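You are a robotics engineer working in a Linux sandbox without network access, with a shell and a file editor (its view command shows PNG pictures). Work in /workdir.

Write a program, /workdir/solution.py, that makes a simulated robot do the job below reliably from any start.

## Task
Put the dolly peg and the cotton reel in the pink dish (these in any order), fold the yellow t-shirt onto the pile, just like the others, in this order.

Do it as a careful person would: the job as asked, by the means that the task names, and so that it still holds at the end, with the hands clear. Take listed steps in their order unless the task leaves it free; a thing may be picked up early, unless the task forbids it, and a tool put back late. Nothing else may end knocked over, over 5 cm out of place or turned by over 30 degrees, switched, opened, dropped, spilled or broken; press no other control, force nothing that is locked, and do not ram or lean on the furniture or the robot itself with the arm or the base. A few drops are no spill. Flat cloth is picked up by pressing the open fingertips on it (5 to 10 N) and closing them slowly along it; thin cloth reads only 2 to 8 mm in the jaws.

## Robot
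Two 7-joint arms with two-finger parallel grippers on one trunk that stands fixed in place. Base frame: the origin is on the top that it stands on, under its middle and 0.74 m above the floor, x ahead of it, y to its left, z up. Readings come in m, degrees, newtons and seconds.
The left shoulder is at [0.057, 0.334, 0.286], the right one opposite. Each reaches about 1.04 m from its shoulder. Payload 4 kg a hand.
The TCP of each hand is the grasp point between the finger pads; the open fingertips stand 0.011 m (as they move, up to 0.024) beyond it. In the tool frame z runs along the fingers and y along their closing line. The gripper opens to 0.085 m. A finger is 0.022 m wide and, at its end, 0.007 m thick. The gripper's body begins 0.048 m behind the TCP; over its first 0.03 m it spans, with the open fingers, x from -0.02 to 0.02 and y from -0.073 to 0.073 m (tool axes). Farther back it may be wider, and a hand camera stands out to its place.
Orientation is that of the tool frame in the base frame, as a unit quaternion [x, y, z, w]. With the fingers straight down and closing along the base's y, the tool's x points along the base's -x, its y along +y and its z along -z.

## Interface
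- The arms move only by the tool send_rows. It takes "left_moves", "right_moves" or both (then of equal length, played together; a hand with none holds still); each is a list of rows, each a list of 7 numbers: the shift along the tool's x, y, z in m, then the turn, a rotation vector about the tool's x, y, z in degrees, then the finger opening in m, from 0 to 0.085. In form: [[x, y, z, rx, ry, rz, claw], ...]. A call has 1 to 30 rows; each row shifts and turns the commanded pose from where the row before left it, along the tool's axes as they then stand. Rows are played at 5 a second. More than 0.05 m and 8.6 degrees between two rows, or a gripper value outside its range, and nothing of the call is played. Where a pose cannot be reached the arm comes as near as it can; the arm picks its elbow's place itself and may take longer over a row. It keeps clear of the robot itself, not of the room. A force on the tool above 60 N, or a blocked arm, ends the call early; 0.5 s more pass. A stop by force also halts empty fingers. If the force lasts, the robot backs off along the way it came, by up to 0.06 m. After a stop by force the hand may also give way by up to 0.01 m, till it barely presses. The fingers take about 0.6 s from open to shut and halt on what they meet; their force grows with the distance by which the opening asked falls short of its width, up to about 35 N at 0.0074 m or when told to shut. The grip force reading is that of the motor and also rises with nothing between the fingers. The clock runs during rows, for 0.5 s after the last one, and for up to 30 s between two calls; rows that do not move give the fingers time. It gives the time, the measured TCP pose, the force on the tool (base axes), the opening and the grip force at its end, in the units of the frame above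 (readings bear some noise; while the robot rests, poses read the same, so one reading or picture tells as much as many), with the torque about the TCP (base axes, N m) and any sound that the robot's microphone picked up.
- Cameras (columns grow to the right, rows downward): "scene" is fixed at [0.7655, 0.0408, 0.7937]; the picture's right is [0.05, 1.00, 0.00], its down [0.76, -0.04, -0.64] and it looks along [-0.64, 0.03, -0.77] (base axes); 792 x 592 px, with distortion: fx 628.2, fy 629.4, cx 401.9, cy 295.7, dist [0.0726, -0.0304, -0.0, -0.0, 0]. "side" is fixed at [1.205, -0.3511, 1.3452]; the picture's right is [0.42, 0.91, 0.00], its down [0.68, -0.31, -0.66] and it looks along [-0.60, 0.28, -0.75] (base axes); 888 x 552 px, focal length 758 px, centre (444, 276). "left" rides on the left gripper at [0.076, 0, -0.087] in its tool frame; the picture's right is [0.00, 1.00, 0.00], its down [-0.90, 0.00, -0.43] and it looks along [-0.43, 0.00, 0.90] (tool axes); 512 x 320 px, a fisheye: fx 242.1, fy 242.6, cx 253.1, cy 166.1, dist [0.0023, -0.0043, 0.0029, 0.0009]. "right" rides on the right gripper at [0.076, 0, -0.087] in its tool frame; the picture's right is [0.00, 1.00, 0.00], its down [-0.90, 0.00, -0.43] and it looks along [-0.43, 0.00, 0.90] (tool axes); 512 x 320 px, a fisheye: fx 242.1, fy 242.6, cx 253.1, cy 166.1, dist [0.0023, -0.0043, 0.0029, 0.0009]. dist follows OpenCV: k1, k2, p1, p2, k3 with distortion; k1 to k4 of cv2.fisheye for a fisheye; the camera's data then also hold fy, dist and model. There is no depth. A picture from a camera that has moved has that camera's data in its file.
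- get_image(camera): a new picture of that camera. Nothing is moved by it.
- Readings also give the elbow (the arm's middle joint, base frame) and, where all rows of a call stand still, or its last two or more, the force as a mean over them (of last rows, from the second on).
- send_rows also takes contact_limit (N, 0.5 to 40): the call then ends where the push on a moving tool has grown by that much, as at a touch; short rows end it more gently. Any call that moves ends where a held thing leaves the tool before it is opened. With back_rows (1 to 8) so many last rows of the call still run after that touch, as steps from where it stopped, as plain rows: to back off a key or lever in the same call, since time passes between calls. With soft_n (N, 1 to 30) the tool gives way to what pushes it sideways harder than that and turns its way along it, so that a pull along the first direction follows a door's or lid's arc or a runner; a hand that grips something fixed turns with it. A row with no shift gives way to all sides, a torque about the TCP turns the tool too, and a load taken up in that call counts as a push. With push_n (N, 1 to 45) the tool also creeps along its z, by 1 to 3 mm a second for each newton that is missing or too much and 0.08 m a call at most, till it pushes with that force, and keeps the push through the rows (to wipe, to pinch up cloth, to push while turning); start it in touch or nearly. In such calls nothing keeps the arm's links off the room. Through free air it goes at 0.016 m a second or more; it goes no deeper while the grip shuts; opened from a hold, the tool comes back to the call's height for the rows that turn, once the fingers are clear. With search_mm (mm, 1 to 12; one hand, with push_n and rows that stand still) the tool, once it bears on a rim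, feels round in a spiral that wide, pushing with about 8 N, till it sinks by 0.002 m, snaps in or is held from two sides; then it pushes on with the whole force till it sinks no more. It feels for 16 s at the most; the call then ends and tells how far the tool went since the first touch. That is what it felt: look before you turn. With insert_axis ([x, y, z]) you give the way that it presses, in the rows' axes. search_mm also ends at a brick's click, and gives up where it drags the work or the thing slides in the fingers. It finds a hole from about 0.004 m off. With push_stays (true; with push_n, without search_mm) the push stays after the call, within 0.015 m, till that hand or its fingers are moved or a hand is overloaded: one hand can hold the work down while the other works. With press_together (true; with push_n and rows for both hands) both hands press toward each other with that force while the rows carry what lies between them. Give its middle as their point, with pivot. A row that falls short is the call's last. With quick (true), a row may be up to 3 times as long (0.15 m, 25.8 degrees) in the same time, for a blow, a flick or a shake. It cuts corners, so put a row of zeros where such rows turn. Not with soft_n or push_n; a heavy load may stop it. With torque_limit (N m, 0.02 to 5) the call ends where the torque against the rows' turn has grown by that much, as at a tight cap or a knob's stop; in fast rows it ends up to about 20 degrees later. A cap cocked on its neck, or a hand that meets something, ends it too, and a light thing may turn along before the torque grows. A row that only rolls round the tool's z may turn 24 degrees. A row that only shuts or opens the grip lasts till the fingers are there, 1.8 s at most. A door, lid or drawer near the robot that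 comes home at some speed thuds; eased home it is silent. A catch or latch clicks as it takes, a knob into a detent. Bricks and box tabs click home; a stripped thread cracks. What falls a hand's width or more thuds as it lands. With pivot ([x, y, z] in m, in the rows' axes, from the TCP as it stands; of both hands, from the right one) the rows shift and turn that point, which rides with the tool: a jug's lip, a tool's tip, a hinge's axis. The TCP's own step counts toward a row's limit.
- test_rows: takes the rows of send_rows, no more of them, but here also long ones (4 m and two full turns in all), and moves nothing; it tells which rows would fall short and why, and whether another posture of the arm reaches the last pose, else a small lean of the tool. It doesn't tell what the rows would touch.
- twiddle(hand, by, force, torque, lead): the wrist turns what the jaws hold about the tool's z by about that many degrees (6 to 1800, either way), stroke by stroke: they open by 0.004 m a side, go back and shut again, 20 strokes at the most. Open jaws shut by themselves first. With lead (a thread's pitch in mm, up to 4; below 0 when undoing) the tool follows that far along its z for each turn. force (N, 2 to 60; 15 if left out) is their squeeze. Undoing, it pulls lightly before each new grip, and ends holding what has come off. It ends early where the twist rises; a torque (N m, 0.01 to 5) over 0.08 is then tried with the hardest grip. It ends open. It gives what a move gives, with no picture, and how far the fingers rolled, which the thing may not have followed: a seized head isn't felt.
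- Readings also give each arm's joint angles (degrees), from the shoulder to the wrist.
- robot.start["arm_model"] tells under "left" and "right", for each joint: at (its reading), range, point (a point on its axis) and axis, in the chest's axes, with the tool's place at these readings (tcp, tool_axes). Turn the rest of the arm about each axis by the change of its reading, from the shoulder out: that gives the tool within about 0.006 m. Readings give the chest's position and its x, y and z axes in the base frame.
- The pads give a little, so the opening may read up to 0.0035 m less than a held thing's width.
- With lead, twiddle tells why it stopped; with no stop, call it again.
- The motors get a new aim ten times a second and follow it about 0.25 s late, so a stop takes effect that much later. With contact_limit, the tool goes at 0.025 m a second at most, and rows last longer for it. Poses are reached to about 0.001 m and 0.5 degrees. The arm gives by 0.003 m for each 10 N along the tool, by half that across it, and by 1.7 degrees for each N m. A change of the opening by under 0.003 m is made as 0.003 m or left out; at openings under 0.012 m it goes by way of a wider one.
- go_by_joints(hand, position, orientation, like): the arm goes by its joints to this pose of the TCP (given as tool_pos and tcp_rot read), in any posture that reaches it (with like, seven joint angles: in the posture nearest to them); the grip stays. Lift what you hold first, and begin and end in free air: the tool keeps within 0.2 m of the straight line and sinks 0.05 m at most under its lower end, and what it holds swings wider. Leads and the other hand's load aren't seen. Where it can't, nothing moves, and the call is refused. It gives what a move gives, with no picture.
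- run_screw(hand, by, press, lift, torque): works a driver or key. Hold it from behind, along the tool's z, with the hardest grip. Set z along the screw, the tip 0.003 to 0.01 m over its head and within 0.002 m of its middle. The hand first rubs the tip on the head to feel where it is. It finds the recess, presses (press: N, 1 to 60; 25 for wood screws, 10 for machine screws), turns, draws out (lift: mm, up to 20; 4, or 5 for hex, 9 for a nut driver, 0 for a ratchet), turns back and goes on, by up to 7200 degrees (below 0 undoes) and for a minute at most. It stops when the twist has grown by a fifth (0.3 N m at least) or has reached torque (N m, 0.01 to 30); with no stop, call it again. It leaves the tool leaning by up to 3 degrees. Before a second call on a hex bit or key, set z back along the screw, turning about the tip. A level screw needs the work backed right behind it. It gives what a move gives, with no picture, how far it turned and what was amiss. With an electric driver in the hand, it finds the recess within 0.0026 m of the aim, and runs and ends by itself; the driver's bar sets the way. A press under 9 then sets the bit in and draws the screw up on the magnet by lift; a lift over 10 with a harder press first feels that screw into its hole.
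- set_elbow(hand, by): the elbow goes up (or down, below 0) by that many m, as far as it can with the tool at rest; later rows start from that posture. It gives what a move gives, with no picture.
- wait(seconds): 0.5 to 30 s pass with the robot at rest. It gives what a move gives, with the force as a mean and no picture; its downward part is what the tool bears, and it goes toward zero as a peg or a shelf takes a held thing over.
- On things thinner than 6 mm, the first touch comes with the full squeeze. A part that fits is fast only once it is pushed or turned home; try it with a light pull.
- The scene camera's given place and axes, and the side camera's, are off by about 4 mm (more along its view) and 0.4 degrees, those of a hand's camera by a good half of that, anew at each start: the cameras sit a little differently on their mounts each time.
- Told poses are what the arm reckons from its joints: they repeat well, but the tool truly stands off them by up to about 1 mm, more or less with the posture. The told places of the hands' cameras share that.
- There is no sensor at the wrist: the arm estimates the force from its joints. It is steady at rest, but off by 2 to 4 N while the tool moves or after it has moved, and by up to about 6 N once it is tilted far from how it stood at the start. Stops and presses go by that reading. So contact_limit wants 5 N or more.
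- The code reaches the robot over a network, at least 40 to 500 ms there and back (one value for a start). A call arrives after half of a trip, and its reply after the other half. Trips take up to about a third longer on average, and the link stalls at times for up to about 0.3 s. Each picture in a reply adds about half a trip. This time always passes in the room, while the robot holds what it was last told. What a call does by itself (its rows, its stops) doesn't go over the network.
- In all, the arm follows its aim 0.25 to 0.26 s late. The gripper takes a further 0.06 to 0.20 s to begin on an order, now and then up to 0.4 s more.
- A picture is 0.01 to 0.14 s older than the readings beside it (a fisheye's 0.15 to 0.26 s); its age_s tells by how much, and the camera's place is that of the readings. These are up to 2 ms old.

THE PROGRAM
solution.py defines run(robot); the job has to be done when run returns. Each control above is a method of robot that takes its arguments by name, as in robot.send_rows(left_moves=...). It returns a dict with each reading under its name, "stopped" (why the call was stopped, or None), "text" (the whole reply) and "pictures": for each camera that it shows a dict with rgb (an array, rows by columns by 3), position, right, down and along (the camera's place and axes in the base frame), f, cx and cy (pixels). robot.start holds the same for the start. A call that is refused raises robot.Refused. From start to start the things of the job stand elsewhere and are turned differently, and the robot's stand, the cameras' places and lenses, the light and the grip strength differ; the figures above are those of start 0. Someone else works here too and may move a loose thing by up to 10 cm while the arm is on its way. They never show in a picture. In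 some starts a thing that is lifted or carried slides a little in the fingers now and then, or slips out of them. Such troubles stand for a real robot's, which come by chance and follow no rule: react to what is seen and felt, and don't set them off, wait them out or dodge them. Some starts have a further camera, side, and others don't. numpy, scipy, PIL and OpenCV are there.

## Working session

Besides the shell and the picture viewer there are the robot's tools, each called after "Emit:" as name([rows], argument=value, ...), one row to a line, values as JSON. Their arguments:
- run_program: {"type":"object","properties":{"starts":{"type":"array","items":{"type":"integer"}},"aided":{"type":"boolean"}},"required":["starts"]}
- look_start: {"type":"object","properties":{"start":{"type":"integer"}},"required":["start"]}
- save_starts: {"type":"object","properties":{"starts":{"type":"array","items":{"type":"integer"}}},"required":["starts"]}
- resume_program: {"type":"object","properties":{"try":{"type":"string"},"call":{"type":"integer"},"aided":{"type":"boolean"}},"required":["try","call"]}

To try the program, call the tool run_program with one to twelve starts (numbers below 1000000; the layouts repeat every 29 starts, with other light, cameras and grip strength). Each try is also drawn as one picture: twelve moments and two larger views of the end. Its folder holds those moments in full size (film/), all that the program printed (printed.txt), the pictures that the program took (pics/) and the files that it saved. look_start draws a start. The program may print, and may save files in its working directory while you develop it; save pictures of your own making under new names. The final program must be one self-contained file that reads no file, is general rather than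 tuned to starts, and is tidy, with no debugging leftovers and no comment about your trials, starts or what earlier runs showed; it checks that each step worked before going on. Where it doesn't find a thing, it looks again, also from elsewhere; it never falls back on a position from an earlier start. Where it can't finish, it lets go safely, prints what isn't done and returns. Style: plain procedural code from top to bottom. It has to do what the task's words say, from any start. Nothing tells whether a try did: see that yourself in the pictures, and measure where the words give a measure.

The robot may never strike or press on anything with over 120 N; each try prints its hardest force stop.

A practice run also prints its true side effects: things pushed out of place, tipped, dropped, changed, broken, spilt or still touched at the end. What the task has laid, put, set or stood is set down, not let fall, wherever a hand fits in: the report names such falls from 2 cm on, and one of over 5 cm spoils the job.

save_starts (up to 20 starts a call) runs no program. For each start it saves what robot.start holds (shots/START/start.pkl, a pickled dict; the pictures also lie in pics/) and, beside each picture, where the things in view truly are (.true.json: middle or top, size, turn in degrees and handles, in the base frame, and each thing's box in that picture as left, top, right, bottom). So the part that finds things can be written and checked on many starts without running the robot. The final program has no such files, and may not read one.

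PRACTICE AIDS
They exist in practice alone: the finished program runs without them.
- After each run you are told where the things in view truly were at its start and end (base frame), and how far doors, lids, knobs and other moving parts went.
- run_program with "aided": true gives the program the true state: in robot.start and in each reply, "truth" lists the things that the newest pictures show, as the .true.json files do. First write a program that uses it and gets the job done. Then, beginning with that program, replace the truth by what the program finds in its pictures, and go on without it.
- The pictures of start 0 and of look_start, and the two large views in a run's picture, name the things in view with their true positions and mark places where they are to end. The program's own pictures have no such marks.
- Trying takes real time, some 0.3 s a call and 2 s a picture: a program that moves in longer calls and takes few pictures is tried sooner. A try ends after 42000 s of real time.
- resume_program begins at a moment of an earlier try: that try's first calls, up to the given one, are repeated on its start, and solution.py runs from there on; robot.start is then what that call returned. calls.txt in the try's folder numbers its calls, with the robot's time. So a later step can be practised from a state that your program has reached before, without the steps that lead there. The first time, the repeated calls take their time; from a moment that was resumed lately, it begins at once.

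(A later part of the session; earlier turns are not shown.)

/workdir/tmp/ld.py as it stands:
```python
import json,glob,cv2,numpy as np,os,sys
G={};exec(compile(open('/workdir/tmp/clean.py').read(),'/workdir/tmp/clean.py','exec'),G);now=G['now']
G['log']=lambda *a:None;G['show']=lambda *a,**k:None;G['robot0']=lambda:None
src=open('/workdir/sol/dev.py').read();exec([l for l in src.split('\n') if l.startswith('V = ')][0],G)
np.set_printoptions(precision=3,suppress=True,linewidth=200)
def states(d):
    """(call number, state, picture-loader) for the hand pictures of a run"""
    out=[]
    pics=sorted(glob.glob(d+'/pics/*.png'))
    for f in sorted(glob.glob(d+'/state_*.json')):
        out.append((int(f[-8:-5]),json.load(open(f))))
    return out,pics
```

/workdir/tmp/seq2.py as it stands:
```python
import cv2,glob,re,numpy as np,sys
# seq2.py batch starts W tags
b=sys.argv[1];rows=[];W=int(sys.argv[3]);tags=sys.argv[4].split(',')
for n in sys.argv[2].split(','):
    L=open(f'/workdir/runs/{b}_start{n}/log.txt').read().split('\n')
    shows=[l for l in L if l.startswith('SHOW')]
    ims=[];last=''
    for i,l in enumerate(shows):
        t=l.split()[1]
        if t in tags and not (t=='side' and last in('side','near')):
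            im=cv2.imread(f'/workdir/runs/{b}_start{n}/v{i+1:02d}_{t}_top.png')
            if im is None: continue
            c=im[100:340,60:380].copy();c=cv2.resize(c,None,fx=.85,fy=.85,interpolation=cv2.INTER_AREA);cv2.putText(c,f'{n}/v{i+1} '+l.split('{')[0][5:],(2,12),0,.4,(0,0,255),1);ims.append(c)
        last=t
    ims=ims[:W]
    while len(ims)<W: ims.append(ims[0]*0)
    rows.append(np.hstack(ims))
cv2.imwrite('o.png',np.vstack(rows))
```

```bash
cd /workdir/tmp; python tm.py 015 2>&1 | tail -60; cd ../runs; ls | cut -d_ -f1 | uniq -c | tr '\n' ';'
```

```text
5_start0 (136.4, 749) (365.6, 10581)
_start10 (139.6, 718) (435.1, 10677)
_start12 (238.9, 1337) (481.5, 10678)
_start13 (119.2, 648) (339.2, 10719)
_start14 (175.4, 948) (483.9, 10882)
_start15 (125.9, 698) (462.0, 10764)
_start17 (186.8, 1031) (426.4, 10598)
_start19 (125.5, 653) (392.7, 10665)
_start26 (123.6, 637) (400.9, 10532)
5_start4 (132.7, 776) (403.6, 10608)
5_start8 (132.7, 691) (422.4, 10519)
5_start9 (158.5, 820) (411.4, 10533)
carry/trail                                   n=  48 real  12.7%  robot/call   6.4 real/robot  53.2
pinch/trail*                                  n=  54 real  11.8%  robot/call   4.7 real/robot  59.7
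pinch/lay_flat*                               n=  35 real  10.2%  robot/call   6.8 real/robot  54.6
carry/draw_out                                n=  59 real   9.6%  robot/call   4.1 real/robot  51.1
carry/lay_flat                                n=  52 real   9.6%  robot/call   5.0 real/robot  47.3
rigid                                         n= 985 real   7.6%  robot/call   1.8 real/robot   5.4
look_at/trail                                 n=  41 real   5.6%  robot/call   3.5 real/robot  50.0
carry/lay_down                                n=  35 real   4.5%  robot/call   3.4 real/robot  48.5
pinch/draw_out*                               n=  22 real   4.1%  robot/call   4.7 real/robot  51.6
let_go/lay_down                               n=  66 real   3.2%  robot/call   1.7 real/robot  35.9
let_go/draw_out                               n=  40 real   2.6%  robot/call   1.3 real/robot  63.2
let_go/put_down                               n=  52 real   2.5%  robot/call   1.6 real/robot  38.3
pinch/draw_out                                n=  22 real   2.2%  robot/call   3.5 real/robot  37.4
pinch/lay_flat                                n=  36 real   1.6%  robot/call   4.6 real/robot  12.7
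pinch/trail                                   n=  54 real   1.6%  robot/call   2.8 real/robot  13.5
look_over/fold_sides                          n=  86 real   1.3%  robot/call   3.0 real/robot   6.6
pinch/fold_in_half*                           n=   5 real   1.2%  robot/call   6.6 real/robot  47.5
pinch/fold_far_side*                          n=   7 real   1.2%  robot/call   5.0 real/robot  43.0
trail/draw_out                                n=  47 real   0.9%  robot/call   3.1 real/robot   8.0
pinch/put_on_pile*                            n=   2 real   0.9%  robot/call   8.4 real/robot  67.2
carry/put_on_pile                             n=   4 real   0.7%  robot/call   4.4 real/robot  53.7
show/trail                                    n=  41 real   0.5%  robot/call   0.0 real/robot 6980.0
carry/put_down                                n=   2 real   0.4%  robot/call   5.9 real/robot  42.5
take_picture/look_at                          n=  65 real   0.4%  robot/call   0.0 real/robot 4730.0
((1, 0), 8) 32 t mean 3.0 real 170 miss 8 of 45
    0:tra:5.9[(3.5,10)] 0:lay:2.7[(0.0,28),(3.8,34)] 0:lay:1.5[(0.0,27),(5.1,35)] 10:dra:2.1[(2.9,27)] 10:tra:1.6[(0.0,21)] 10:tra:1.6[(0.0,21)] 10:tra:3.7[(2.9,26)] 12:tra:3.0[(4.3,31)] 12:lay:5.7[(4.3,31),(3.6,9)] 12:dra:2.0[(4.0,32)] 13:lay:2.1[(2.0,36),(7.1,23)] 13:tra:3.0[(4.8,37)] 14:dra:2.0[(3.0,23)] 14:tra:2.6[(3.4,23)] 15:tra:1.8[(2.4,39)] 15:lay:1.8[(3.2,39),(0.0,31)] 15:tra:2.2[(5.2,27)] 17:lay:2.0[(0.0,35),(4.3,43)] 17:fol:2.4[(1.9,44),(1.9,44)] 19:tra:2.6[(4.4,32)] 19:lay:2.2[(3.2,31),(2.8,31)] 26:dra:1.6[(5.6,27)] 26:dra:2.4[(4.8,27)] 26:fol:2.3[(2.9,27),(0.0,22)] 4:tra:2.9[(4.1,32)] 4:dra:2.1[(2.4,32)] 4:lay:5.9[(2.4,32),(3.2,6)] 8:tra:3.1[(4.4,33)] 8:dra:5.9[(4.0,9)] 8:fol:5.9[(3.2,34),(3.2,12)] 9:lay:6.1[(0.0,30),(4.7,10)] 9:fol:2.1[(2.5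,38),(2.5,38)]
((1, 0.5, 0), 5.5) 32 t mean 6.7 real 363 miss 8 of 42
    0:tra:10.1[(3.2,12)] 0:lay:10.9[(0.6,0)] 0:lay:3.1[(0.0,27)] 10:tra:2.0[(0.0,22)] 10:tra:2.0[(0.0,21)] 10:tra:1.7[(0.0,21)] 10:dra:7.2[(3.5,26)] 12:tra:7.0[(4.0,32)] 12:tra:4.0[(0.0,25)] 12:lay:10.8[(1.2,1),(4.0,32)] 13:tra:3.2[(4.8,36)] 13:lay:7.0[(2.4,9),(8.3,37)] 13:dra:2.6[(4.8,36)] 14:lay:11.0[(3.4,5),(2.3,3)] 14:tra:3.2[(4.6,24)] 15:dra:9.8[(0.0,1)] 15:lay:6.4[(3.6,11)] 17:tra:7.2[(4.7,43)] 17:lay:11.1[(3.1,12)] 17:fol:3.2[(4.3,43),(3.7,43)] 19:tra:10.9[(2.8,4)] 19:fol:10.9[(4.0,11),(2.8,10)] 26:tra:3.8[(2.4,27)] 26:lay:8.7[(1.6,1),(4.8,28)] 4:tra:7.0[(2.4,33)] 4:lay:10.9[(3.2,32),(2.4,6)] 4:fol:6.4[(2.7,8),(2.7,8)] 8:tra:2.2[(2.1,33)] 8:lay:7.2[(3.6,33),(3.6,33)] 9:tra:4.4[(4.3,37)] 9:lay:6.7[(3.6,10)] 9:fol:11.1[(2.5,9),(4.0,7)]
((1, 0.75, 0.5, 0.25, 0), 8) 30 t mean 6.6 real 370 miss 2 of 37
    0:dra:3.1[(3.2,34)] 0:lay:7.5[(1.9,8)] 10:tra:9.6[(6.4,14)] 10:tra:7.3[(0.4,1)] 10:tra:3.1[(0.0,21)] 10:tra:10.3[(3.5,6)] 10:tra:4.0[(4.8,26)] 12:tra:3.2[(5.3,18)] 12:tra:7.8[(3.6,10)] 12:lay:3.0[(3.2,32)] 13:tra:3.2[(4.4,37)] 13:tra:8.2[(7.1,19)] 14:tra:6.0[(4.9,23)] 14:tra:7.2[(2.3,22)] 14:tra:12.0[(1.9,11)] 15:dra:7.2[(3.2,39)] 15:fol:3.4[(3.2,39),(2.4,39)] 17:tra:7.7[(4.0,43)] 17:lay:16.4[(2.5,7),(3.1,10)] 19:dra:3.2[(4.8,31)] 19:fol:8.4[(7.2,19),(4.4,9)] 26:tra:4.9[(6.4,17)] 26:dra:2.7[(5.1,28)] 26:lay:7.8[(3.5,17),(3.2,8)] 4:dra:7.7[(2.7,6)] 4:lay:7.7[(7.3,3),(1.9,29)] 8:dra:8.4[(3.2,33)] 8:lay:7.9[(3.6,9),(2.1,32)] 9:tra:3.7[(4.0,25)] 9:lay:4.9[(2.2,37),(4.3,38)]
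((1, 0.75, 0.5, 0), 8) 29 t mean 5.4 real 285 miss 2 of 39
    0:lay:12.7[(3.8,8),(5.1,22)] 0:lay:8.1[(3.5,8),(4.5,34)] 10:tra:7.5[(3.3,26)] 10:tra:2.5[(0.0,19)] 10:tra:3.1[(0.0,22)] 10:dra:2.9[(3.5,27)] 10:tra:3.7[(6.4,15)] 12:dra:7.0[(3.2,14)] 12:tra:2.7[(2.4,20)] 13:dra:3.8[(5.3,36)] 13:tra:3.6[(3.6,37)] 14:tra:7.6[(3.4,5)] 14:dra:8.1[(3.4,9)] 15:tra:3.8[(4.4,40)] 15:lay:3.6[(2.8,40),(3.2,26)] 15:fol:4.2[(4.8,39),(4.0,39)] 17:dra:7.0[(4.3,10)] 17:lay:7.7[(2.5,8),(4.0,31)] 19:tra:4.1[(4.8,32)] 19:lay:8.7[(3.2,31),(3.6,12)] 26:tra:2.6[(2.4,28)] 26:tra:4.2[(4.5,27)] 26:lay:7.8[(3.5,27),(2.4,8)] 4:tra:2.9[(1.9,33)] 4:lay:3.7[(4.1,21),(3.2,32)] 8:tra:2.5[(2.5,33)] 8:fol:7.5[(3.2,9),(3.6,5)] 9:dra:4.0[(4.7,37)] 9:lay:7.7[(3.2,5),(4.3,10)]
      1 003;      1 004;     12 005;     10 006;      1 007;      1 008;     12 009;      9 010;     12 011;     12 012;     12 013;     12 014;     12 015;
```

```bash
cd /workdir/runs/015_start15; grep -E '^[0-9]+ t=|^SHOW|^END|^shift|^pair|^spots' log.txt | sed -E "s/\{'centre.*//" | cut -c1-150 | tail -120
```

```text
126 t=266.0 real=6720 pinch/fold_far_side/fold_sides {'right_moves': 14, 'left_moves': 14}
127 t=269.4 real=6872 pinch/fold_far_side/fold_sides {'right_moves': 5, 'left_moves': 5, 'push_n': 8}
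128 t=272.3 real=7044 carry/lay_down/fold_far_side {'right_moves': 11, 'left_moves': 11}
129 t=0.0 real=7052 show/lay_down/fold_far_side/fold_sides {'camera': 'side'}
SHOW down 
130 t=273.7 real=7126 let_go/lay_down/fold_far_side {'left_moves': 1, 'right_moves': 1}
131 t=275.3 real=7194 let_go/lay_down/fold_far_side {'left_moves': 4, 'right_moves': 4}
132 t=278.3 real=7215 look_over/look_at_folded/fold_in_half {'right_moves': 12, 'left_moves': 12}
133 t=0.0 real=7217 take_picture/look_over/look_at_folded/fold_in_half {'camera': 'right'}
134 t=0.0 real=7219 show/look_at_folded/fold_in_half/fold_shirt {'camera': 'side'}
SHOW folded 0.175 0.414 1.00 
pair 0.21 left [ 0.245 -0.174  0.01  -0.325  0.397 -0.134] -> [ 0.246 -0.189  0.024 -0.122] right [ 0.384 -0.176  0.01  -0.063  0.     0.   ] -> [ 0.3
135 t=283.2 real=7278 pinch/fold_in_half/fold_shirt {'left_moves': 15, 'right_moves': 15}
136 t=287.4 real=7499 pinch/fold_in_half/fold_shirt {'left_moves': 4, 'right_moves': 4, 'push_n': 8}
137 t=292.9 real=7848 carry/lay_down/fold_in_half {'left_moves': 24, 'right_moves': 24}
138 t=0.0 real=7857 show/lay_down/fold_in_half/fold_shirt {'camera': 'side'}
SHOW down 
139 t=294.3 real=7946 let_go/lay_down/fold_in_half {'left_moves': 1, 'right_moves': 1}
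140 t=296.2 real=8032 let_go/lay_down/fold_in_half {'left_moves': 3, 'right_moves': 3}
141 t=300.4 real=8057 look_at/find_dish/bring_dish_back {'right_moves': 14}
142 t=0.0 real=8060 take_picture/look_at/find_dish/bring_dish_back {'camera': 'right'}
143 t=304.8 real=8082 rest/slide_dish/<genexpr> {'left_moves': 14}
144 t=306.9 real=8092 stand_up/unwind/rest/slide_dish {'hand': 'right'}
145 t=310.1 real=8107 slide_dish/<genexpr>/bring_dish_back {'right_moves': 13}
146 t=0.0 real=8109 take_picture/slide_dish/<genexpr>/bring_dish_back {'camera': 'right'}
147 t=311.5 real=8114 slide_dish/<genexpr>/bring_dish_back {'right_moves': 2}
148 t=313.4 real=8122 lower/slide_dish/<genexpr> {'right_moves': 1, 'contact_limit': 8}
149 t=315.0 real=8130 slide_dish/<genexpr>/bring_dish_back {'right_moves': 3}
150 t=316.8 real=8142 slide_dish/<genexpr>/bring_dish_back {'right_moves': 6}
151 t=318.6 real=8153 slide_dish/<genexpr>/bring_dish_back {'right_moves': 2}
152 t=320.2 real=8160 slide_dish/<genexpr>/bring_dish_back {'right_moves': 5}
153 t=324.4 real=8181 rest/slide_dish/<genexpr> {'right_moves': 14}
154 t=328.4 real=8200 stand_up/unwind/rest/slide_dish {'hand': 'right'}
155 t=332.3 real=8219 look_at/find_dish/slide_dish {'right_moves': 13}
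156 t=0.0 real=8220 take_picture/look_at/find_dish/slide_dish {'camera': 'right'}
157 t=337.0 real=8243 rest/find/find_pile {'right_moves': 13}
158 t=339.0 real=8254 look_at/find/find_pile {'left_moves': 7}
159 t=0.0 real=8256 take_picture/look_at/find/find_pile {'camera': 'left'}
160 t=341.4 real=8269 look_over/look_at_folded/put_on_pile {'right_moves': 7, 'left_moves': 7}
161 t=0.0 real=8271 take_picture/look_over/look_at_folded/put_on_pile {'camera': 'right'}
162 t=343.3 real=8280 look_over/look_at_folded/put_on_pile {'right_moves': 2, 'left_moves': 2}
163 t=0.0 real=8282 take_picture/look_over/look_at_folded/put_on_pile {'camera': 'right'}
164 t=0.0 real=8284 show/look_at_folded/put_on_pile/fold_shirt {'camera': 'side'}
SHOW folded 0.184 0.200 0.97 
spots [-0.072 -0.072  0.075 -0.07 ] 0.18374452168520505 0.2004756530589064
pair 0.60 right [ 0.241 -0.21   0.012 -0.687 -0.372  0.537] -> [0.227 0.03  0.062 1.963] left [ 0.387 -0.215  0.012  0.605 -0.332 -0.011] -> [0.171 0.
165 t=347.6 real=8318 pinch/put_on_pile/fold_shirt {'right_moves': 14, 'left_moves': 14}
166 t=356.1 real=8926 pinch/put_on_pile/fold_shirt {'right_moves': 4, 'left_moves': 4, 'push_n': 8}
167 t=357.7 real=9029 carry/put_on_pile/fold_shirt {'right_moves': 5, 'left_moves': 5}
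168 t=0.0 real=9037 take_picture/put_on_pile/fold_shirt {'camera': 'left'}
169 t=0.0 real=9047 take_picture/put_on_pile/fold_shirt {'camera': 'right'}
170 t=0.0 real=9064 show/put_on_pile/fold_shirt {'camera': 'side'}
SHOW lifted 0 1692 
171 t=364.9 real=9479 carry/put_on_pile/fold_shirt {'right_moves': 30, 'left_moves': 30}
172 t=0.0 real=9485 show/put_on_pile/fold_shirt {'camera': 'side'}
SHOW over 
shift [-0.002  0.005  0.     0.   ]
173 t=368.3 real=9713 carry/lay_down/put_on_pile {'right_moves': 12, 'left_moves': 12}
174 t=369.3 real=9801 lay_down/put_on_pile/fold_shirt {'left_moves': 2, 'right_moves': 2}
175 t=0.0 real=9808 show/lay_down/put_on_pile/fold_shirt {'camera': 'side'}
SHOW down 
176 t=370.5 real=9872 let_go/lay_down/put_on_pile {'left_moves': 1, 'right_moves': 1}
177 t=371.9 real=9932 let_go/lay_down/put_on_pile {'left_moves': 4, 'right_moves': 4}
178 t=377.1 real=9957 look_over/lies_neatly/fold_shirt {'left_moves': 22, 'right_moves': 22}
179 t=0.0 real=9960 take_picture/look_over/lies_neatly/fold_shirt {'camera': 'left'}
180 t=378.4 real=9965 look_over/lies_neatly/fold_shirt {'left_moves': 2, 'right_moves': 2}
181 t=0.0 real=9967 take_picture/look_over/lies_neatly/fold_shirt {'camera': 'left'}
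182 t=0.0 real=9969 show/lies_neatly/fold_shirt {'camera': 'side'}
SHOW end 0.184 0.198 0.99 
END [ 0.03  -0.017 -0.012  0.006] 5.800579071044923
183 t=381.6 real=9981 rest/fold_shirt {'left_moves': 7}
184 t=383.7 real=9990 stand_up/unwind/rest/fold_shirt {'hand': 'left'}
185 t=0.0 real=9992 take_picture/fold_shirt {'camera': 'left'}
186 t=0.0 real=9993 take_picture/fold_shirt {'camera': 'right'}
187 t=385.6 real=10001 look_at/find/find_shirt {'right_moves': 5}
188 t=0.0 real=10002 take_picture/look_at/find/find_shirt {'camera': 'right'}
189 t=386.6 real=10006 look_at/find/find_shirt {'right_moves': 1}
190 t=0.0 real=10008 take_picture/look_at/find/find_shirt {'camera': 'right'}
191 t=390.1 real=10023 look_at/find/find_shirt {'right_moves': 10}
192 t=0.0 real=10024 take_picture/look_at/find/find_shirt {'camera': 'right'}
193 t=393.2 real=10039 look_at/find/find_shirt {'right_moves': 8}
194 t=0.0 real=10040 take_picture/look_at/find/find_shirt {'camera': 'right'}
195 t=395.7 real=10052 rest/find/find_shirt {'right_moves': 5}
196 t=398.3 real=10064 look_at/find/find_shirt {'left_moves': 6}
197 t=0.0 real=10067 take_picture/look_at/find/find_shirt {'camera': 'left'}
198 t=399.4 real=10072 look_at/find/find_shirt {'left_moves': 2}
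199 t=0.0 real=10074 take_picture/look_at/find/find_shirt {'camera': 'left'}
200 t=401.1 real=10081 look_over/find_shirt/fold_shirt {'left_moves': 1, 'right_moves': 1}
201 t=0.0 real=10083 take_picture/look_over/find_shirt/fold_shirt {'camera': 'left'}
202 t=404.1 real=10097 rest/slide_dish/make_room {'left_moves': 7}
203 t=408.4 real=10115 slide_dish/make_room/fold_shirt {'right_moves': 14}
204 t=0.0 real=10117 take_picture/slide_dish/make_room/fold_shirt {'camera': 'right'}
205 t=410.4 real=10125 slide_dish/make_room/fold_shirt {'right_moves': 2}
206 t=412.3 real=10133 lower/slide_dish/make_room {'right_moves': 1, 'contact_limit': 8}
207 t=413.9 real=10141 slide_dish/make_room/fold_shirt {'right_moves': 3}
208 t=415.7 real=10153 slide_dish/make_room/fold_shirt {'right_moves': 6}
209 t=418.0 real=10164 slide_dish/make_room/fold_shirt {'right_moves': 2}
210 t=419.7 real=10170 slide_dish/make_room/fold_shirt {'right_moves': 5}
211 t=424.3 real=10191 rest/slide_dish/make_room {'right_moves': 16}
212 t=427.8 real=10207 look_at/find_dish/slide_dish {'right_moves': 14}
213 t=0.0 real=10208 take_picture/look_at/find_dish/slide_dish {'camera': 'right'}
214 t=431.0 real=10221 look_at/find/find_shirt {'right_moves': 11}
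215 t=0.0 real=10222 take_picture/look_at/find/find_shirt {'camera': 'right'}
216 t=432.7 real=10228 look_at/find/find_shirt {'right_moves': 1}
217 t=0.0 real=10229 take_picture/look_at/find/find_shirt {'camera': 'right'}
218 t=436.2 real=10242 look_at/find/find_shirt {'right_moves': 10}
219 t=0.0 real=10243 take_picture/look_at/find/find_shirt {'camera': 'right'}
220 t=439.3 real=10255 look_at/find/find_shirt {'right_moves': 8}
221 t=0.0 real=10257 take_picture/look_at/find/find_shirt {'camera': 'right'}
222 t=441.2 real=10264 rest/find/find_shirt {'right_moves': 5}
223 t=443.0 real=10272 look_at/find/find_shirt {'left_moves': 6}
224 t=0.0 real=10274 take_picture/look_at/find/find_shirt {'camera': 'left'}
225 t=444.2 real=10279 look_at/find/find_shirt {'left_moves': 2}
226 t=0.0 real=10280 take_picture/look_at/find/find_shirt {'camera': 'left'}
227 t=445.9 real=10287 look_over/find_shirt/fold_shirt {'left_moves': 1, 'right_moves': 1}
228 t=0.0 real=10289 take_picture/look_over/find_shirt/fold_shirt {'camera': 'left'}
229 t=449.3 real=10304 trail/draw_out/spread {'right_moves': 9, 'left_moves': 9}
230 t=452.8 real=10331 pinch/trail/draw_out {'right_moves': 14}
231 t=455.0 real=10454 pinch/trail/draw_out {'right_moves': 2, 'push_n': 8}
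232 t=462.0 real=10764 carry/trail/draw_out {'right_moves': 28}
```

```bash
cd /workdir/runs; for d in 003_* 004_* 007_* 008_*; do echo $d; ls $d | head -20 | tr '\n' ' '; grep -E '^[0-9]+ t=' $d/log.txt 2>/dev/null| tail -8 | cut -c1-120; done; nproc; cat ../tmp/xf.py
```

```text
003_start13
calls.txt film film.png pics printed.txt solution.py 004_start13
calls.txt film film.png pics printed.txt solution.py 007_start2
calls.txt film film.png printed.txt solution.py 008_start8
calls.txt film film.png printed.txt solution.py 2
from ld import *
import re,ast
rot=G['rotation'];unit=G['unit']
for r in sys.argv[1:]:
    d='/workdir/runs/'+r;L=open(d+'/log.txt').read().split('\n');print('==',r)
    take=None;on=False;n=0
    for i,l in enumerate(L):
        m=re.match(r'(\d+) t=',l)
        if m: n=int(m[1])
        if l.startswith('spots'): on=True;print(l);k=i
        if on and l.startswith('pair'):
            v=[np.array(x.split(),float) for x in re.findall(r'\[([^\]]*)\]',l)];h=re.findall(r'left|right',l);take={h[0]:v[0],h[1]:v[2]};last={h[0]:v[1],h[1]:v[3]}
            c0=take['left'][:2]-take['right'][:2];c0/=np.linalg.norm(c0)
            print('  take lean cross',{h:round(float(take[h][4:]@c0),2) for h in take})
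        if l.startswith('SHOW folded'): T0=ast.literal_eval(l[l.index('{'):])
        if on and l.startswith('SHOW') and l.split()[1] in('lifted','over','down','end'):
            t=l.split()[1];T=ast.literal_eval(l[l.index('{'):])
            if t!='end':
                P={h:np.array(p) for h,p in json.load(open(d+'/state_%03d.json'%n))['poses'].items()}
            c=P['left'][:2]-P['right'][:2];span=np.linalg.norm(c);c/=span;mid=(P['left'][:3]+P['right'][:3])/2;a=np.array([c[1],-c[0]])
            if t=='lifted': m0=(take['left'][:2]+take['right'][:2])/2;print('  before: centre %.3f neck %.3f'%((np.array(T0['centre'][:2])-m0)@c0,(np.array(T0['neck'][:2])-m0)@c0))
            hinge={h:(rot(P[h])*rot(take[h]).inv()).apply([0,0,-1])[0] for h in P}
            print(f'  {t:6s} span {span:.3f} centre cross %.3f along %.3f z %.3f| neck %.3f %.3f %.3f| lean cross'%((np.array(T['centre'][:2])-mid[:2])@c,(np.array(T['centre'][:2])-mid[:2])@a,T['centre'][2]-mid[2],(np.array(T['neck'][:2])-mid[:2])@c,(np.array(T['neck'][:2])-mid[:2])@a,T['neck'][2]-mid[2]),{h:round(float(P[h][4:]@c),2) for h in P},'along',{h:round(float(P[h][4:]@a),2) for h in P},'hinge',{h:round(float(hinge[h][:2]@c),2) for h in P})
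        if l.startswith('END'): print(l);on=False
```

```bash
cd /workdir/runs; for s in 0 13 12 14 10 4 26 9 17 8 19 15; do echo "== $s"; awk '/^[0-9]+ t=/{split($2,a,"=");if(a[2]>0)t=a[2]} /^SHOW (trail|tee|near|folded|lifted|end|side)|^LOOK|^AGAIN|^END|^grips/{sub(/\{.centre.*/,"");sub(/^SHOW /,"");if($1=="grips")$0="LAY";if($1=="LOOK")$0=$1" "$3" up"$5" L"$7" ex"$9;printf "%s@%d | ",$0,t}' 015_start$s/log.txt; echo; done; cat ../tmp/tr.py | head -40
```

```text
== 0
trail 0.252 @156 | trail 0.344 @190 | side 1 0.75 0.08 0.307 @215 | LAY@215 | near 0.65 0.380 @260 | side 1 0.71 0.23 0.313 @260 | side -1 0.53 0.75 0.283 @260 | LAY@260 | near 0.52 0.369 @312 | side 1 0.74 0.05 0.237 @312 | LAY@312 | near 0.53 0.345 @351 | side 1 0.68 0.13 0.239 @351 | LAY@351 | 
== 13
trail 0.177 @137 | trail 0.286 @161 | side 1 0.74 0.23 0.307 @186 | side -1 0.42 0.59 0.229 @186 | LAY@186 | near 0.49 0.366 @213 | side 1 0.68 0.01 0.243 @213 | LAY@213 | near 0.36 0.305 @244 | side -1 0.40 0.39 0.230 @244 | trail 0.177 @271 | trail 0.252 @301 | trail 0.283 @326 | 
== 12
trail 0.194 @257 | trail 0.276 @285 | trail 0.267 @308 | side 1 0.59 0.24 0.294 @336 | side -1 0.61 0.20 0.286 @336 | LAY@336 | near 0.41 0.382 @366 | side 1 0.43 0.92 0.248 @366 | side -1 0.45 0.14 0.244 @366 | trail 0.281 @401 | trail 0.361 @426 | side 1 0.71 0.10 0.278 @455 | side -1 0.44 0.50 0.221 @455 | LAY@455 | 
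== 14
trail 0.243 @196 | trail 0.314 @228 | side 1 0.47 1.00 0.224 @252 | side -1 0.38 1.00 0.265 @252 | tee 0.83 @252 | LAY@252 | AGAIN@290 | trail 0.305 @379 | side 1 0.58 0.34 0.298 @414 | side -1 0.38 0.95 0.216 @414 | trail 0.277 @433 | trail 0.210 @457 | 
== 10
trail 0.252 @164 | trail 0.280 @198 | side -1 0.78 0.17 0.279 @220 | side 1 0.45 0.96 0.285 @246 | side -1 0.78 0.17 0.280 @246 | side 1 0.45 0.96 0.287 @268 | side -1 0.78 0.16 0.282 @268 | side 1 0.44 0.96 0.288 @288 | side -1 0.78 0.15 0.279 @288 | trail 0.383 @315 | side 1 0.53 1.00 0.239 @336 | side -1 0.55 0.99 0.225 @336 | tee 0.76 @336 | trail 0.359 @358 | side 1 0.55 0.94 0.255 @385 | trail 0.262 @408 | 
== 4
trail 0.263 @149 | trail 0.356 @181 | side 1 0.67 0.20 0.300 @208 | side -1 0.35 1.00 0.281 @208 | trail 0.392 @228 | side 1 0.48 1.00 0.280 @251 | tee 0.93 @251 | LAY@251 | near 0.91 0.416 @290 | LOOK 0.91/0.82 up1 L0.416 ex-0.026@290 | LAY@290 | near 0.91 0.426 @325 | LOOK 0.91/0.81 up0 L0.426 ex-0.031@325 | LAY@325 | near 0.90 0.416 @355 | LOOK 0.90/0.79 up1 L0.416 ex-0.002@355 | LAY@355 | near 0.92 0.422 @389 | LOOK 0.92/0.78 up0 L0.422 ex-0.012@389 | 
== 26
trail 0.248 @144 | trail 0.314 @169 | side 1 0.47 1.00 0.308 @189 | tee 0.80 @189 | trail 0.316 @210 | side -1 0.41 0.92 0.253 @235 | trail 0.343 @255 | side 1 0.65 0.29 0.222 @280 | LAY@280 | side 1 0.48 0.28 0.243 @320 | side -1 0.55 0.09 0.233 @320 | LAY@320 | near 0.54 0.341 @357 | side 1 0.44 0.33 0.295 @357 | side -1 0.61 0.03 0.297 @357 | LAY@357 | near 0.90 0.412 @392 | LOOK 0.90/0.81 up0 L0.412 ex-0.019@392 | 
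== 9
trail 0.237 @180 | trail 0.307 @209 | side 1 0.74 0.11 0.311 @239 | side -1 0.42 0.55 0.270 @239 | LAY@239 | near 0.68 0.384 @289 | LOOK 0.68/0.82 up0 L0.384 ex-0.011@289 | LAY@289 | side 1 0.78 0.01 0.281 @327 | side -1 0.62 0.36 0.280 @327 | LAY@327 | near 0.92 0.418 @367 | LOOK 0.92/0.81 up0 L0.418 ex-0.003@367 | folded 0.178 0.412 0.98 @393 | 
== 17
trail 0.203 @209 | trail 0.284 @238 | side 1 0.74 0.07 0.277 @270 | side -1 0.40 0.99 0.227 @270 | LAY@270 | near 0.67 0.365 @316 | LOOK 0.67/0.82 up0 L0.365 ex-0.015@316 | LAY@316 | near 0.83 0.412 @359 | LOOK 0.83/0.81 up1 L0.412 ex-0.003@359 | LAY@359 | near 0.89 0.415 @396 | LOOK 0.89/0.79 up0 L0.415 ex-0.002@396 | folded 0.177 0.402 0.96 @417 | 
== 8
trail 0.221 @150 | trail 0.337 @178 | side 1 0.69 0.18 0.298 @206 | side -1 0.39 0.99 0.387 @206 | trail 0.387 @225 | side 1 0.51 1.00 0.283 @253 | tee 0.93 @253 | LAY@253 | near 0.65 0.334 @288 | side 1 0.52 0.77 0.312 @288 | side -1 0.57 0.06 0.312 @288 | LAY@288 | near 0.94 0.426 @323 | LOOK 0.94/0.81 up0 L0.426 ex-0.016@323 | folded 0.180 0.423 1.00 @346 | folded 0.187 0.205 0.98 @412 | 
== 19
trail 0.155 @145 | trail 0.248 @169 | trail 0.368 @200 | side 1 0.46 0.46 0.305 @232 | side -1 0.70 0.23 0.280 @232 | LAY@232 | near 0.75 0.378 @266 | LOOK 0.75/0.82 up1 L0.378 ex0.012@266 | LAY@266 | near 0.93 0.424 @296 | LOOK 0.93/0.81 up0 L0.424 ex0.005@296 | folded 0.175 0.418 1.01 @323 | folded 0.183 0.206 0.99 @367 | lifted 0 1826 @382 | 
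== 15
trail 0.223 @142 | trail 0.316 @166 | side 1 0.42 0.94 0.247 @204 | side -1 0.75 0.06 0.305 @204 | LAY@204 | near 0.92 0.414 @230 | LOOK 0.92/0.82 up1 L0.414 ex-0.007@230 | LAY@230 | near 0.91 0.412 @261 | LOOK 0.91/0.81 up0 L0.412 ex-0.017@261 | folded 0.175 0.414 1.00 @278 | folded 0.184 0.200 0.97 @343 | lifted 0 1692 @357 | end 0.184 0.198 0.99 @378 | END [ 0.03  -0.017 -0.012  0.006] 5.800579071044923@378 | AGAIN@378 | 
import glob,ast,numpy as np,sys,re
np.set_printoptions(precision=2,suppress=True,linewidth=200)
def kind(P,neck):
    H,S=P[:2],P[2:]
    # pairs: hem0-tip3? find by data: same side is the nearer on a flat shirt
    near=[i for i in range(4) if P[i,0]<.215+OFF]
    return near
for b in sys.argv[1].split(','):
  for d in sorted(glob.glob(f'/workdir/runs/{b}_start*')):
    L=open(d+'/log.txt').read().split('\n');out=[];last=None;prev=None;ops=[]
    for i,l in enumerate(L):
        if 'push_n' in l and 'pinch/lay_flat' in l:
            ops.append('/'.join(re.search(r' o([\d.-]+)',x)[1][3:] for x in L[i+1:i+3] if re.match(r'\s+[lr] \[',x)))
        if not l.startswith('SHOW'): continue
        t=l.split()[1]
        T=ast.literal_eval(l[l.index('{'):])
        if not T.get('own_corners'): continue
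        P=np.array(T['own_corners'])
        if t in('side','near','tee'): prev=(P,l[5:l.index('{')])
        if t=='laid' and prev:
            Q=prev[0]
            dh=np.linalg.norm(Q[0,:2]-Q[1,:2]);ds=np.linalg.norm(Q[2,:2]-Q[3,:2])
            held=np.argsort(P[:2,0])[0] if abs(P[0,0]-P[1,0])>.1 else np.argmax(abs(P[:2,1]-P[2:,1].mean()))
            oh=1-held
            e=P[oh,:2]-P[held,:2];fs=2+np.argmax(P[2:,0]);es=P[fs,:2]-P[5-fs,:2]
            k='T' if ds>.36 and abs(Q[2,0]-Q[3,0])<.08 and dh>.2 else 'diag' if ds>.33 and abs(Q[2,1]-Q[3,1])>.17 else 'side' 
            sg=np.sign(P[2:,1].mean()-P[held,1])
            out.append(f"   {k:4s} flapz {Q[oh,2]:.3f} pinch {' '.join(ops):22s} -> hem edge ({e[0]:.2f},{e[1]*sg:+.2f}) sleeves ({es[0]:.2f},{es[1]*sg:+.2f}) {'GOOD' if e[0]>.21 and abs(e[1])<.05 and es[0]>.3 else ''}");ops=[]
    print(d[-11:]);print('\n'.join(out))
```

```bash
cd /workdir/runs; for s in 0 13 26 9 17 8 19; do echo "== $s"; grep -E '^grips|^SHOW near' 015_start$s/log.txt | sed -E "s/\{'centre.*//; s/^grips \[[^]]*\]//" | cut -c1-150; done; cd ../tmp; python seq2.py 015 0,13,9,17 330 side,near >/dev/null 2>&1; ls -la o.png
```

```text
== 0
 goal (array([0.232, 0.23 ]), -1.5707963267948966) spots [ 0.441 -0.07   0.153 -0.177]
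SHOW near 0.65 0.380 
 goal (array([0.232, 0.23 ]), -1.5707963267948966) spots [ 0.432  0.     0.175 -0.178]
SHOW near 0.52 0.369 
 goal (array([0.232, 0.23 ]), -1.5707963267948966) spots [ 0.363 -0.052  0.174 -0.194]
SHOW near 0.53 0.345 
 goal (array([0.232, 0.23 ]), -1.5707963267948966) spots [ 0.4   -0.073  0.178 -0.162]
== 13
 goal (array([0.25, 0.12]), -1.5707963267948966) spots [ 0.446 -0.086  0.169 -0.254]
SHOW near 0.49 0.366 
 goal (array([0.25, 0.12]), -1.5707963267948966) spots [ 0.384 -0.11   0.182 -0.284]
SHOW near 0.36 0.305 
== 26
 goal (array([0.21, 0.23]), -1.5707963267948966) spots [ 0.382 -0.11   0.15  -0.177]
 goal (array([ 0.21, -0.19]), 1.5707963267948966) spots [ 0.33  -0.086  0.094 -0.14 ]
SHOW near 0.54 0.341 
 goal (array([ 0.21, -0.19]), 1.5707963267948966) spots [ 0.27  -0.08   0.288  0.231]
SHOW near 0.90 0.412 
== 9
 goal (array([0.228, 0.23 ]), -1.5707963267948966) spots [ 0.443 -0.043  0.153 -0.157]
SHOW near 0.68 0.384 
 goal (array([0.228, 0.23 ]), -1.5707963267948966) spots [ 0.418  0.061  0.291 -0.122]
 goal (array([0.228, 0.23 ]), -1.5707963267948966) spots [ 0.424  0.006  0.341 -0.262]
SHOW near 0.92 0.418 
== 17
 goal (array([0.232, 0.23 ]), -1.5707963267948966) spots [ 0.412  0.018  0.16  -0.14 ]
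SHOW near 0.67 0.365 
 goal (array([0.232, 0.23 ]), -1.5707963267948966) spots [ 0.384  0.068  0.238 -0.19 ]
SHOW near 0.83 0.412 
 goal (array([0.232, 0.23 ]), -1.5707963267948966) spots [ 0.41   0.124  0.353 -0.146]
SHOW near 0.89 0.415 
== 8
 goal (array([ 0.25, -0.57]), 1.5707963267948966) spots [ 0.151 -0.138  0.44  -0.191]
SHOW near 0.65 0.334 
 goal (array([ 0.25, -0.57]), 1.5707963267948966) spots [ 0.462 -0.487  0.409 -0.18 ]
SHOW near 0.94 0.426 
== 19
 goal (array([ 0.232, -0.19 ]), 1.5707963267948966) spots [0.382 0.043 0.168 0.224]
SHOW near 0.75 0.378 
 goal (array([ 0.232, -0.19 ]), 1.5707963267948966) spots [ 0.444 -0.002  0.332  0.221]
SHOW near 0.93 0.424 
-rw-r--r-- 1 agent agent 1391191 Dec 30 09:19 o.png
```

View /workdir/tmp/o.png

```text
read_image /workdir/tmp/o.png failed: ret.returncode=1, ret.stderr=b'convert: the picture is 89760x816 pixels; each side may be at most 4096\n'
```

```bash
cd /workdir/runs; ls 015_start15 | grep -E 'v[0-9]' | tail -12; ls 015_start15/pics | tail -40 | head -30; ls 015_start19 | grep -E 'v[0-9]' | tail -5; cat ../tmp/cams.py
```

```text
v11_down_cam.png
v12_folded_cam.png
v12_folded_top.png
v13_down_cam.png
v14_folded_cam.png
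v14_folded_top.png
v15_lifted_cam.png
v15_lifted_top.png
v16_over_cam.png
v17_down_cam.png
v18_end_cam.png
v18_end_top.png
216_left.json
216_left.png
217_side.json
217_side.png
220_left.json
220_left.png
221_right.json
221_right.png
223_right.json
223_right.png
225_right.json
225_right.png
227_right.json
227_right.png
229_right.json
229_right.png
233_left.json
233_left.png
235_left.json
235_left.png
237_left.json
237_left.png
240_right.json
240_right.png
250_right.json
250_right.png
252_right.json
252_right.png
254_right.json
254_right.png
v15_folded_cam.png
v15_folded_top.png
v16_lifted_cam.png
v16_lifted_top.png
v17_over_cam.png
import cv2,glob,re,numpy as np,sys,ast
# cams.py batch start:v1,v2,... ... : camera crops + truth
b=sys.argv[1];rows=[];S=int(sys.argv[2]);W=max(len(a.split(',')) for a in sys.argv[3:])
for a in sys.argv[3:]:
    n,vs=a.split(':');ims=[]
    shows=[l for l in open(f'/workdir/runs/{b}_start{n}/log.txt').read().split('\n') if l.startswith('SHOW')]
    for v in vs.split(','):
        top=v.endswith('t');v=int(v.rstrip('t'));l=shows[v-1];t=l.split()[1];T=ast.literal_eval(l[l.index('{'):])
        print(n,v,l[5:l.index('{')],T['own_corners'],T['neck'])
        im=cv2.imread(f'/workdir/runs/{b}_start{n}/v{v:02d}_{t}_{"top" if top else "cam"}.png')
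        if im is None: ims.append(np.zeros((S,S,3),'u1'));continue
        hsv=cv2.cvtColor(im,cv2.COLOR_BGR2HSV);m=(hsv[...,0]>19)&(hsv[...,0]<35)&(hsv[...,1]>160)
        k,l_,s,c=cv2.connectedComponentsWithStats(m.astype('u1'));j=1+s[1:,4].argmax();x,y,w,h=s[j,:4];r=int(max(w,h)*.6);cx,cy=x+w//2,y+h//2
        P=cv2.copyMakeBorder(im,400,400,400,400,0);c=P[cy+400-r:cy+400+r,cx+400-r:cx+400+r];c=cv2.resize(c,(S,S),interpolation=cv2.INTER_CUBIC);cv2.putText(c,f'{n}/v{v} {t}',(2,14),0,.5,(0,0,255),1);ims.append(c)
    while len(ims)<W: ims.append(ims[0]*0)
    rows.append(np.hstack(ims))
cv2.imwrite('o.png',np.vstack(rows))
```

```bash
cd /workdir/tmp; python cams.py 015 420 15:14,16,17 15:18,18t,14t; grep -n "SHOW end" ../runs/015_start15/log.txt | cut -c1-400; python - <<'E'
import cv2,numpy as np,glob
a=cv2.imread('o.png')
fs=['/workdir/runs/015_start15/pics/%s.png'%n for n in ('216_left','217_side')]
import os
print([f for f in sorted(glob.glob('/workdir/runs/015_start15/pics/2[01]*.png'))])
E
```

```text
15 14 folded 0.184 0.200 0.97  [[0.291, -0.232, 0.011], [0.393, -0.235, 0.026], [0.315, -0.173, 0.018], [0.262, -0.186, 0.007]] [0.311, -0.243, 0.002]
15 16 over  [[0.382, 0.136, 0.295], [0.341, 0.229, 0.285], [0.34, 0.17, 0.19], [0.396, 0.136, 0.231]] [0.378, 0.173, 0.278]
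15 17 down  [[0.207, 0.079, 0.1], [0.185, 0.172, 0.088], [0.243, 0.138, 0.046], [0.232, 0.08, 0.06]] [0.21, 0.115, 0.085]
15 18 end 0.184 0.198 0.99  [[0.158, 0.069, 0.049], [0.127, 0.145, 0.056], [0.244, 0.138, 0.046], [0.231, 0.08, 0.062]] [0.171, 0.096, 0.049]
15 18 end 0.184 0.198 0.99  [[0.158, 0.069, 0.049], [0.127, 0.145, 0.056], [0.244, 0.138, 0.046], [0.231, 0.08, 0.062]] [0.171, 0.096, 0.049]
15 14 folded 0.184 0.200 0.97  [[0.291, -0.232, 0.011], [0.393, -0.235, 0.026], [0.315, -0.173, 0.018], [0.262, -0.186, 0.007]] [0.311, -0.243, 0.002]
410:SHOW end 0.184 0.198 0.99 {'centre': [0.244, 0.139, 0.056], 'own_corners': [[0.158, 0.069, 0.049], [0.127, 0.145, 0.056], [0.244, 0.138, 0.046], [0.231, 0.08, 0.062]], 'neck': [0.171, 0.096, 0.049], 'lies_open': 0.27, 'top_z': 0.083}
['/workdir/runs/015_start15/pics/202_left.png', '/workdir/runs/015_start15/pics/203_right.png', '/workdir/runs/015_start15/pics/204_side.png', '/workdir/runs/015_start15/pics/206_side.png', '/workdir/runs/015_start15/pics/209_side.png', '/workdir/runs/015_start15/pics/214_left.png', '/workdir/runs/015_start15/pics/216_left.png', '/workdir/runs/015_start15/pics/217_side.png']
```

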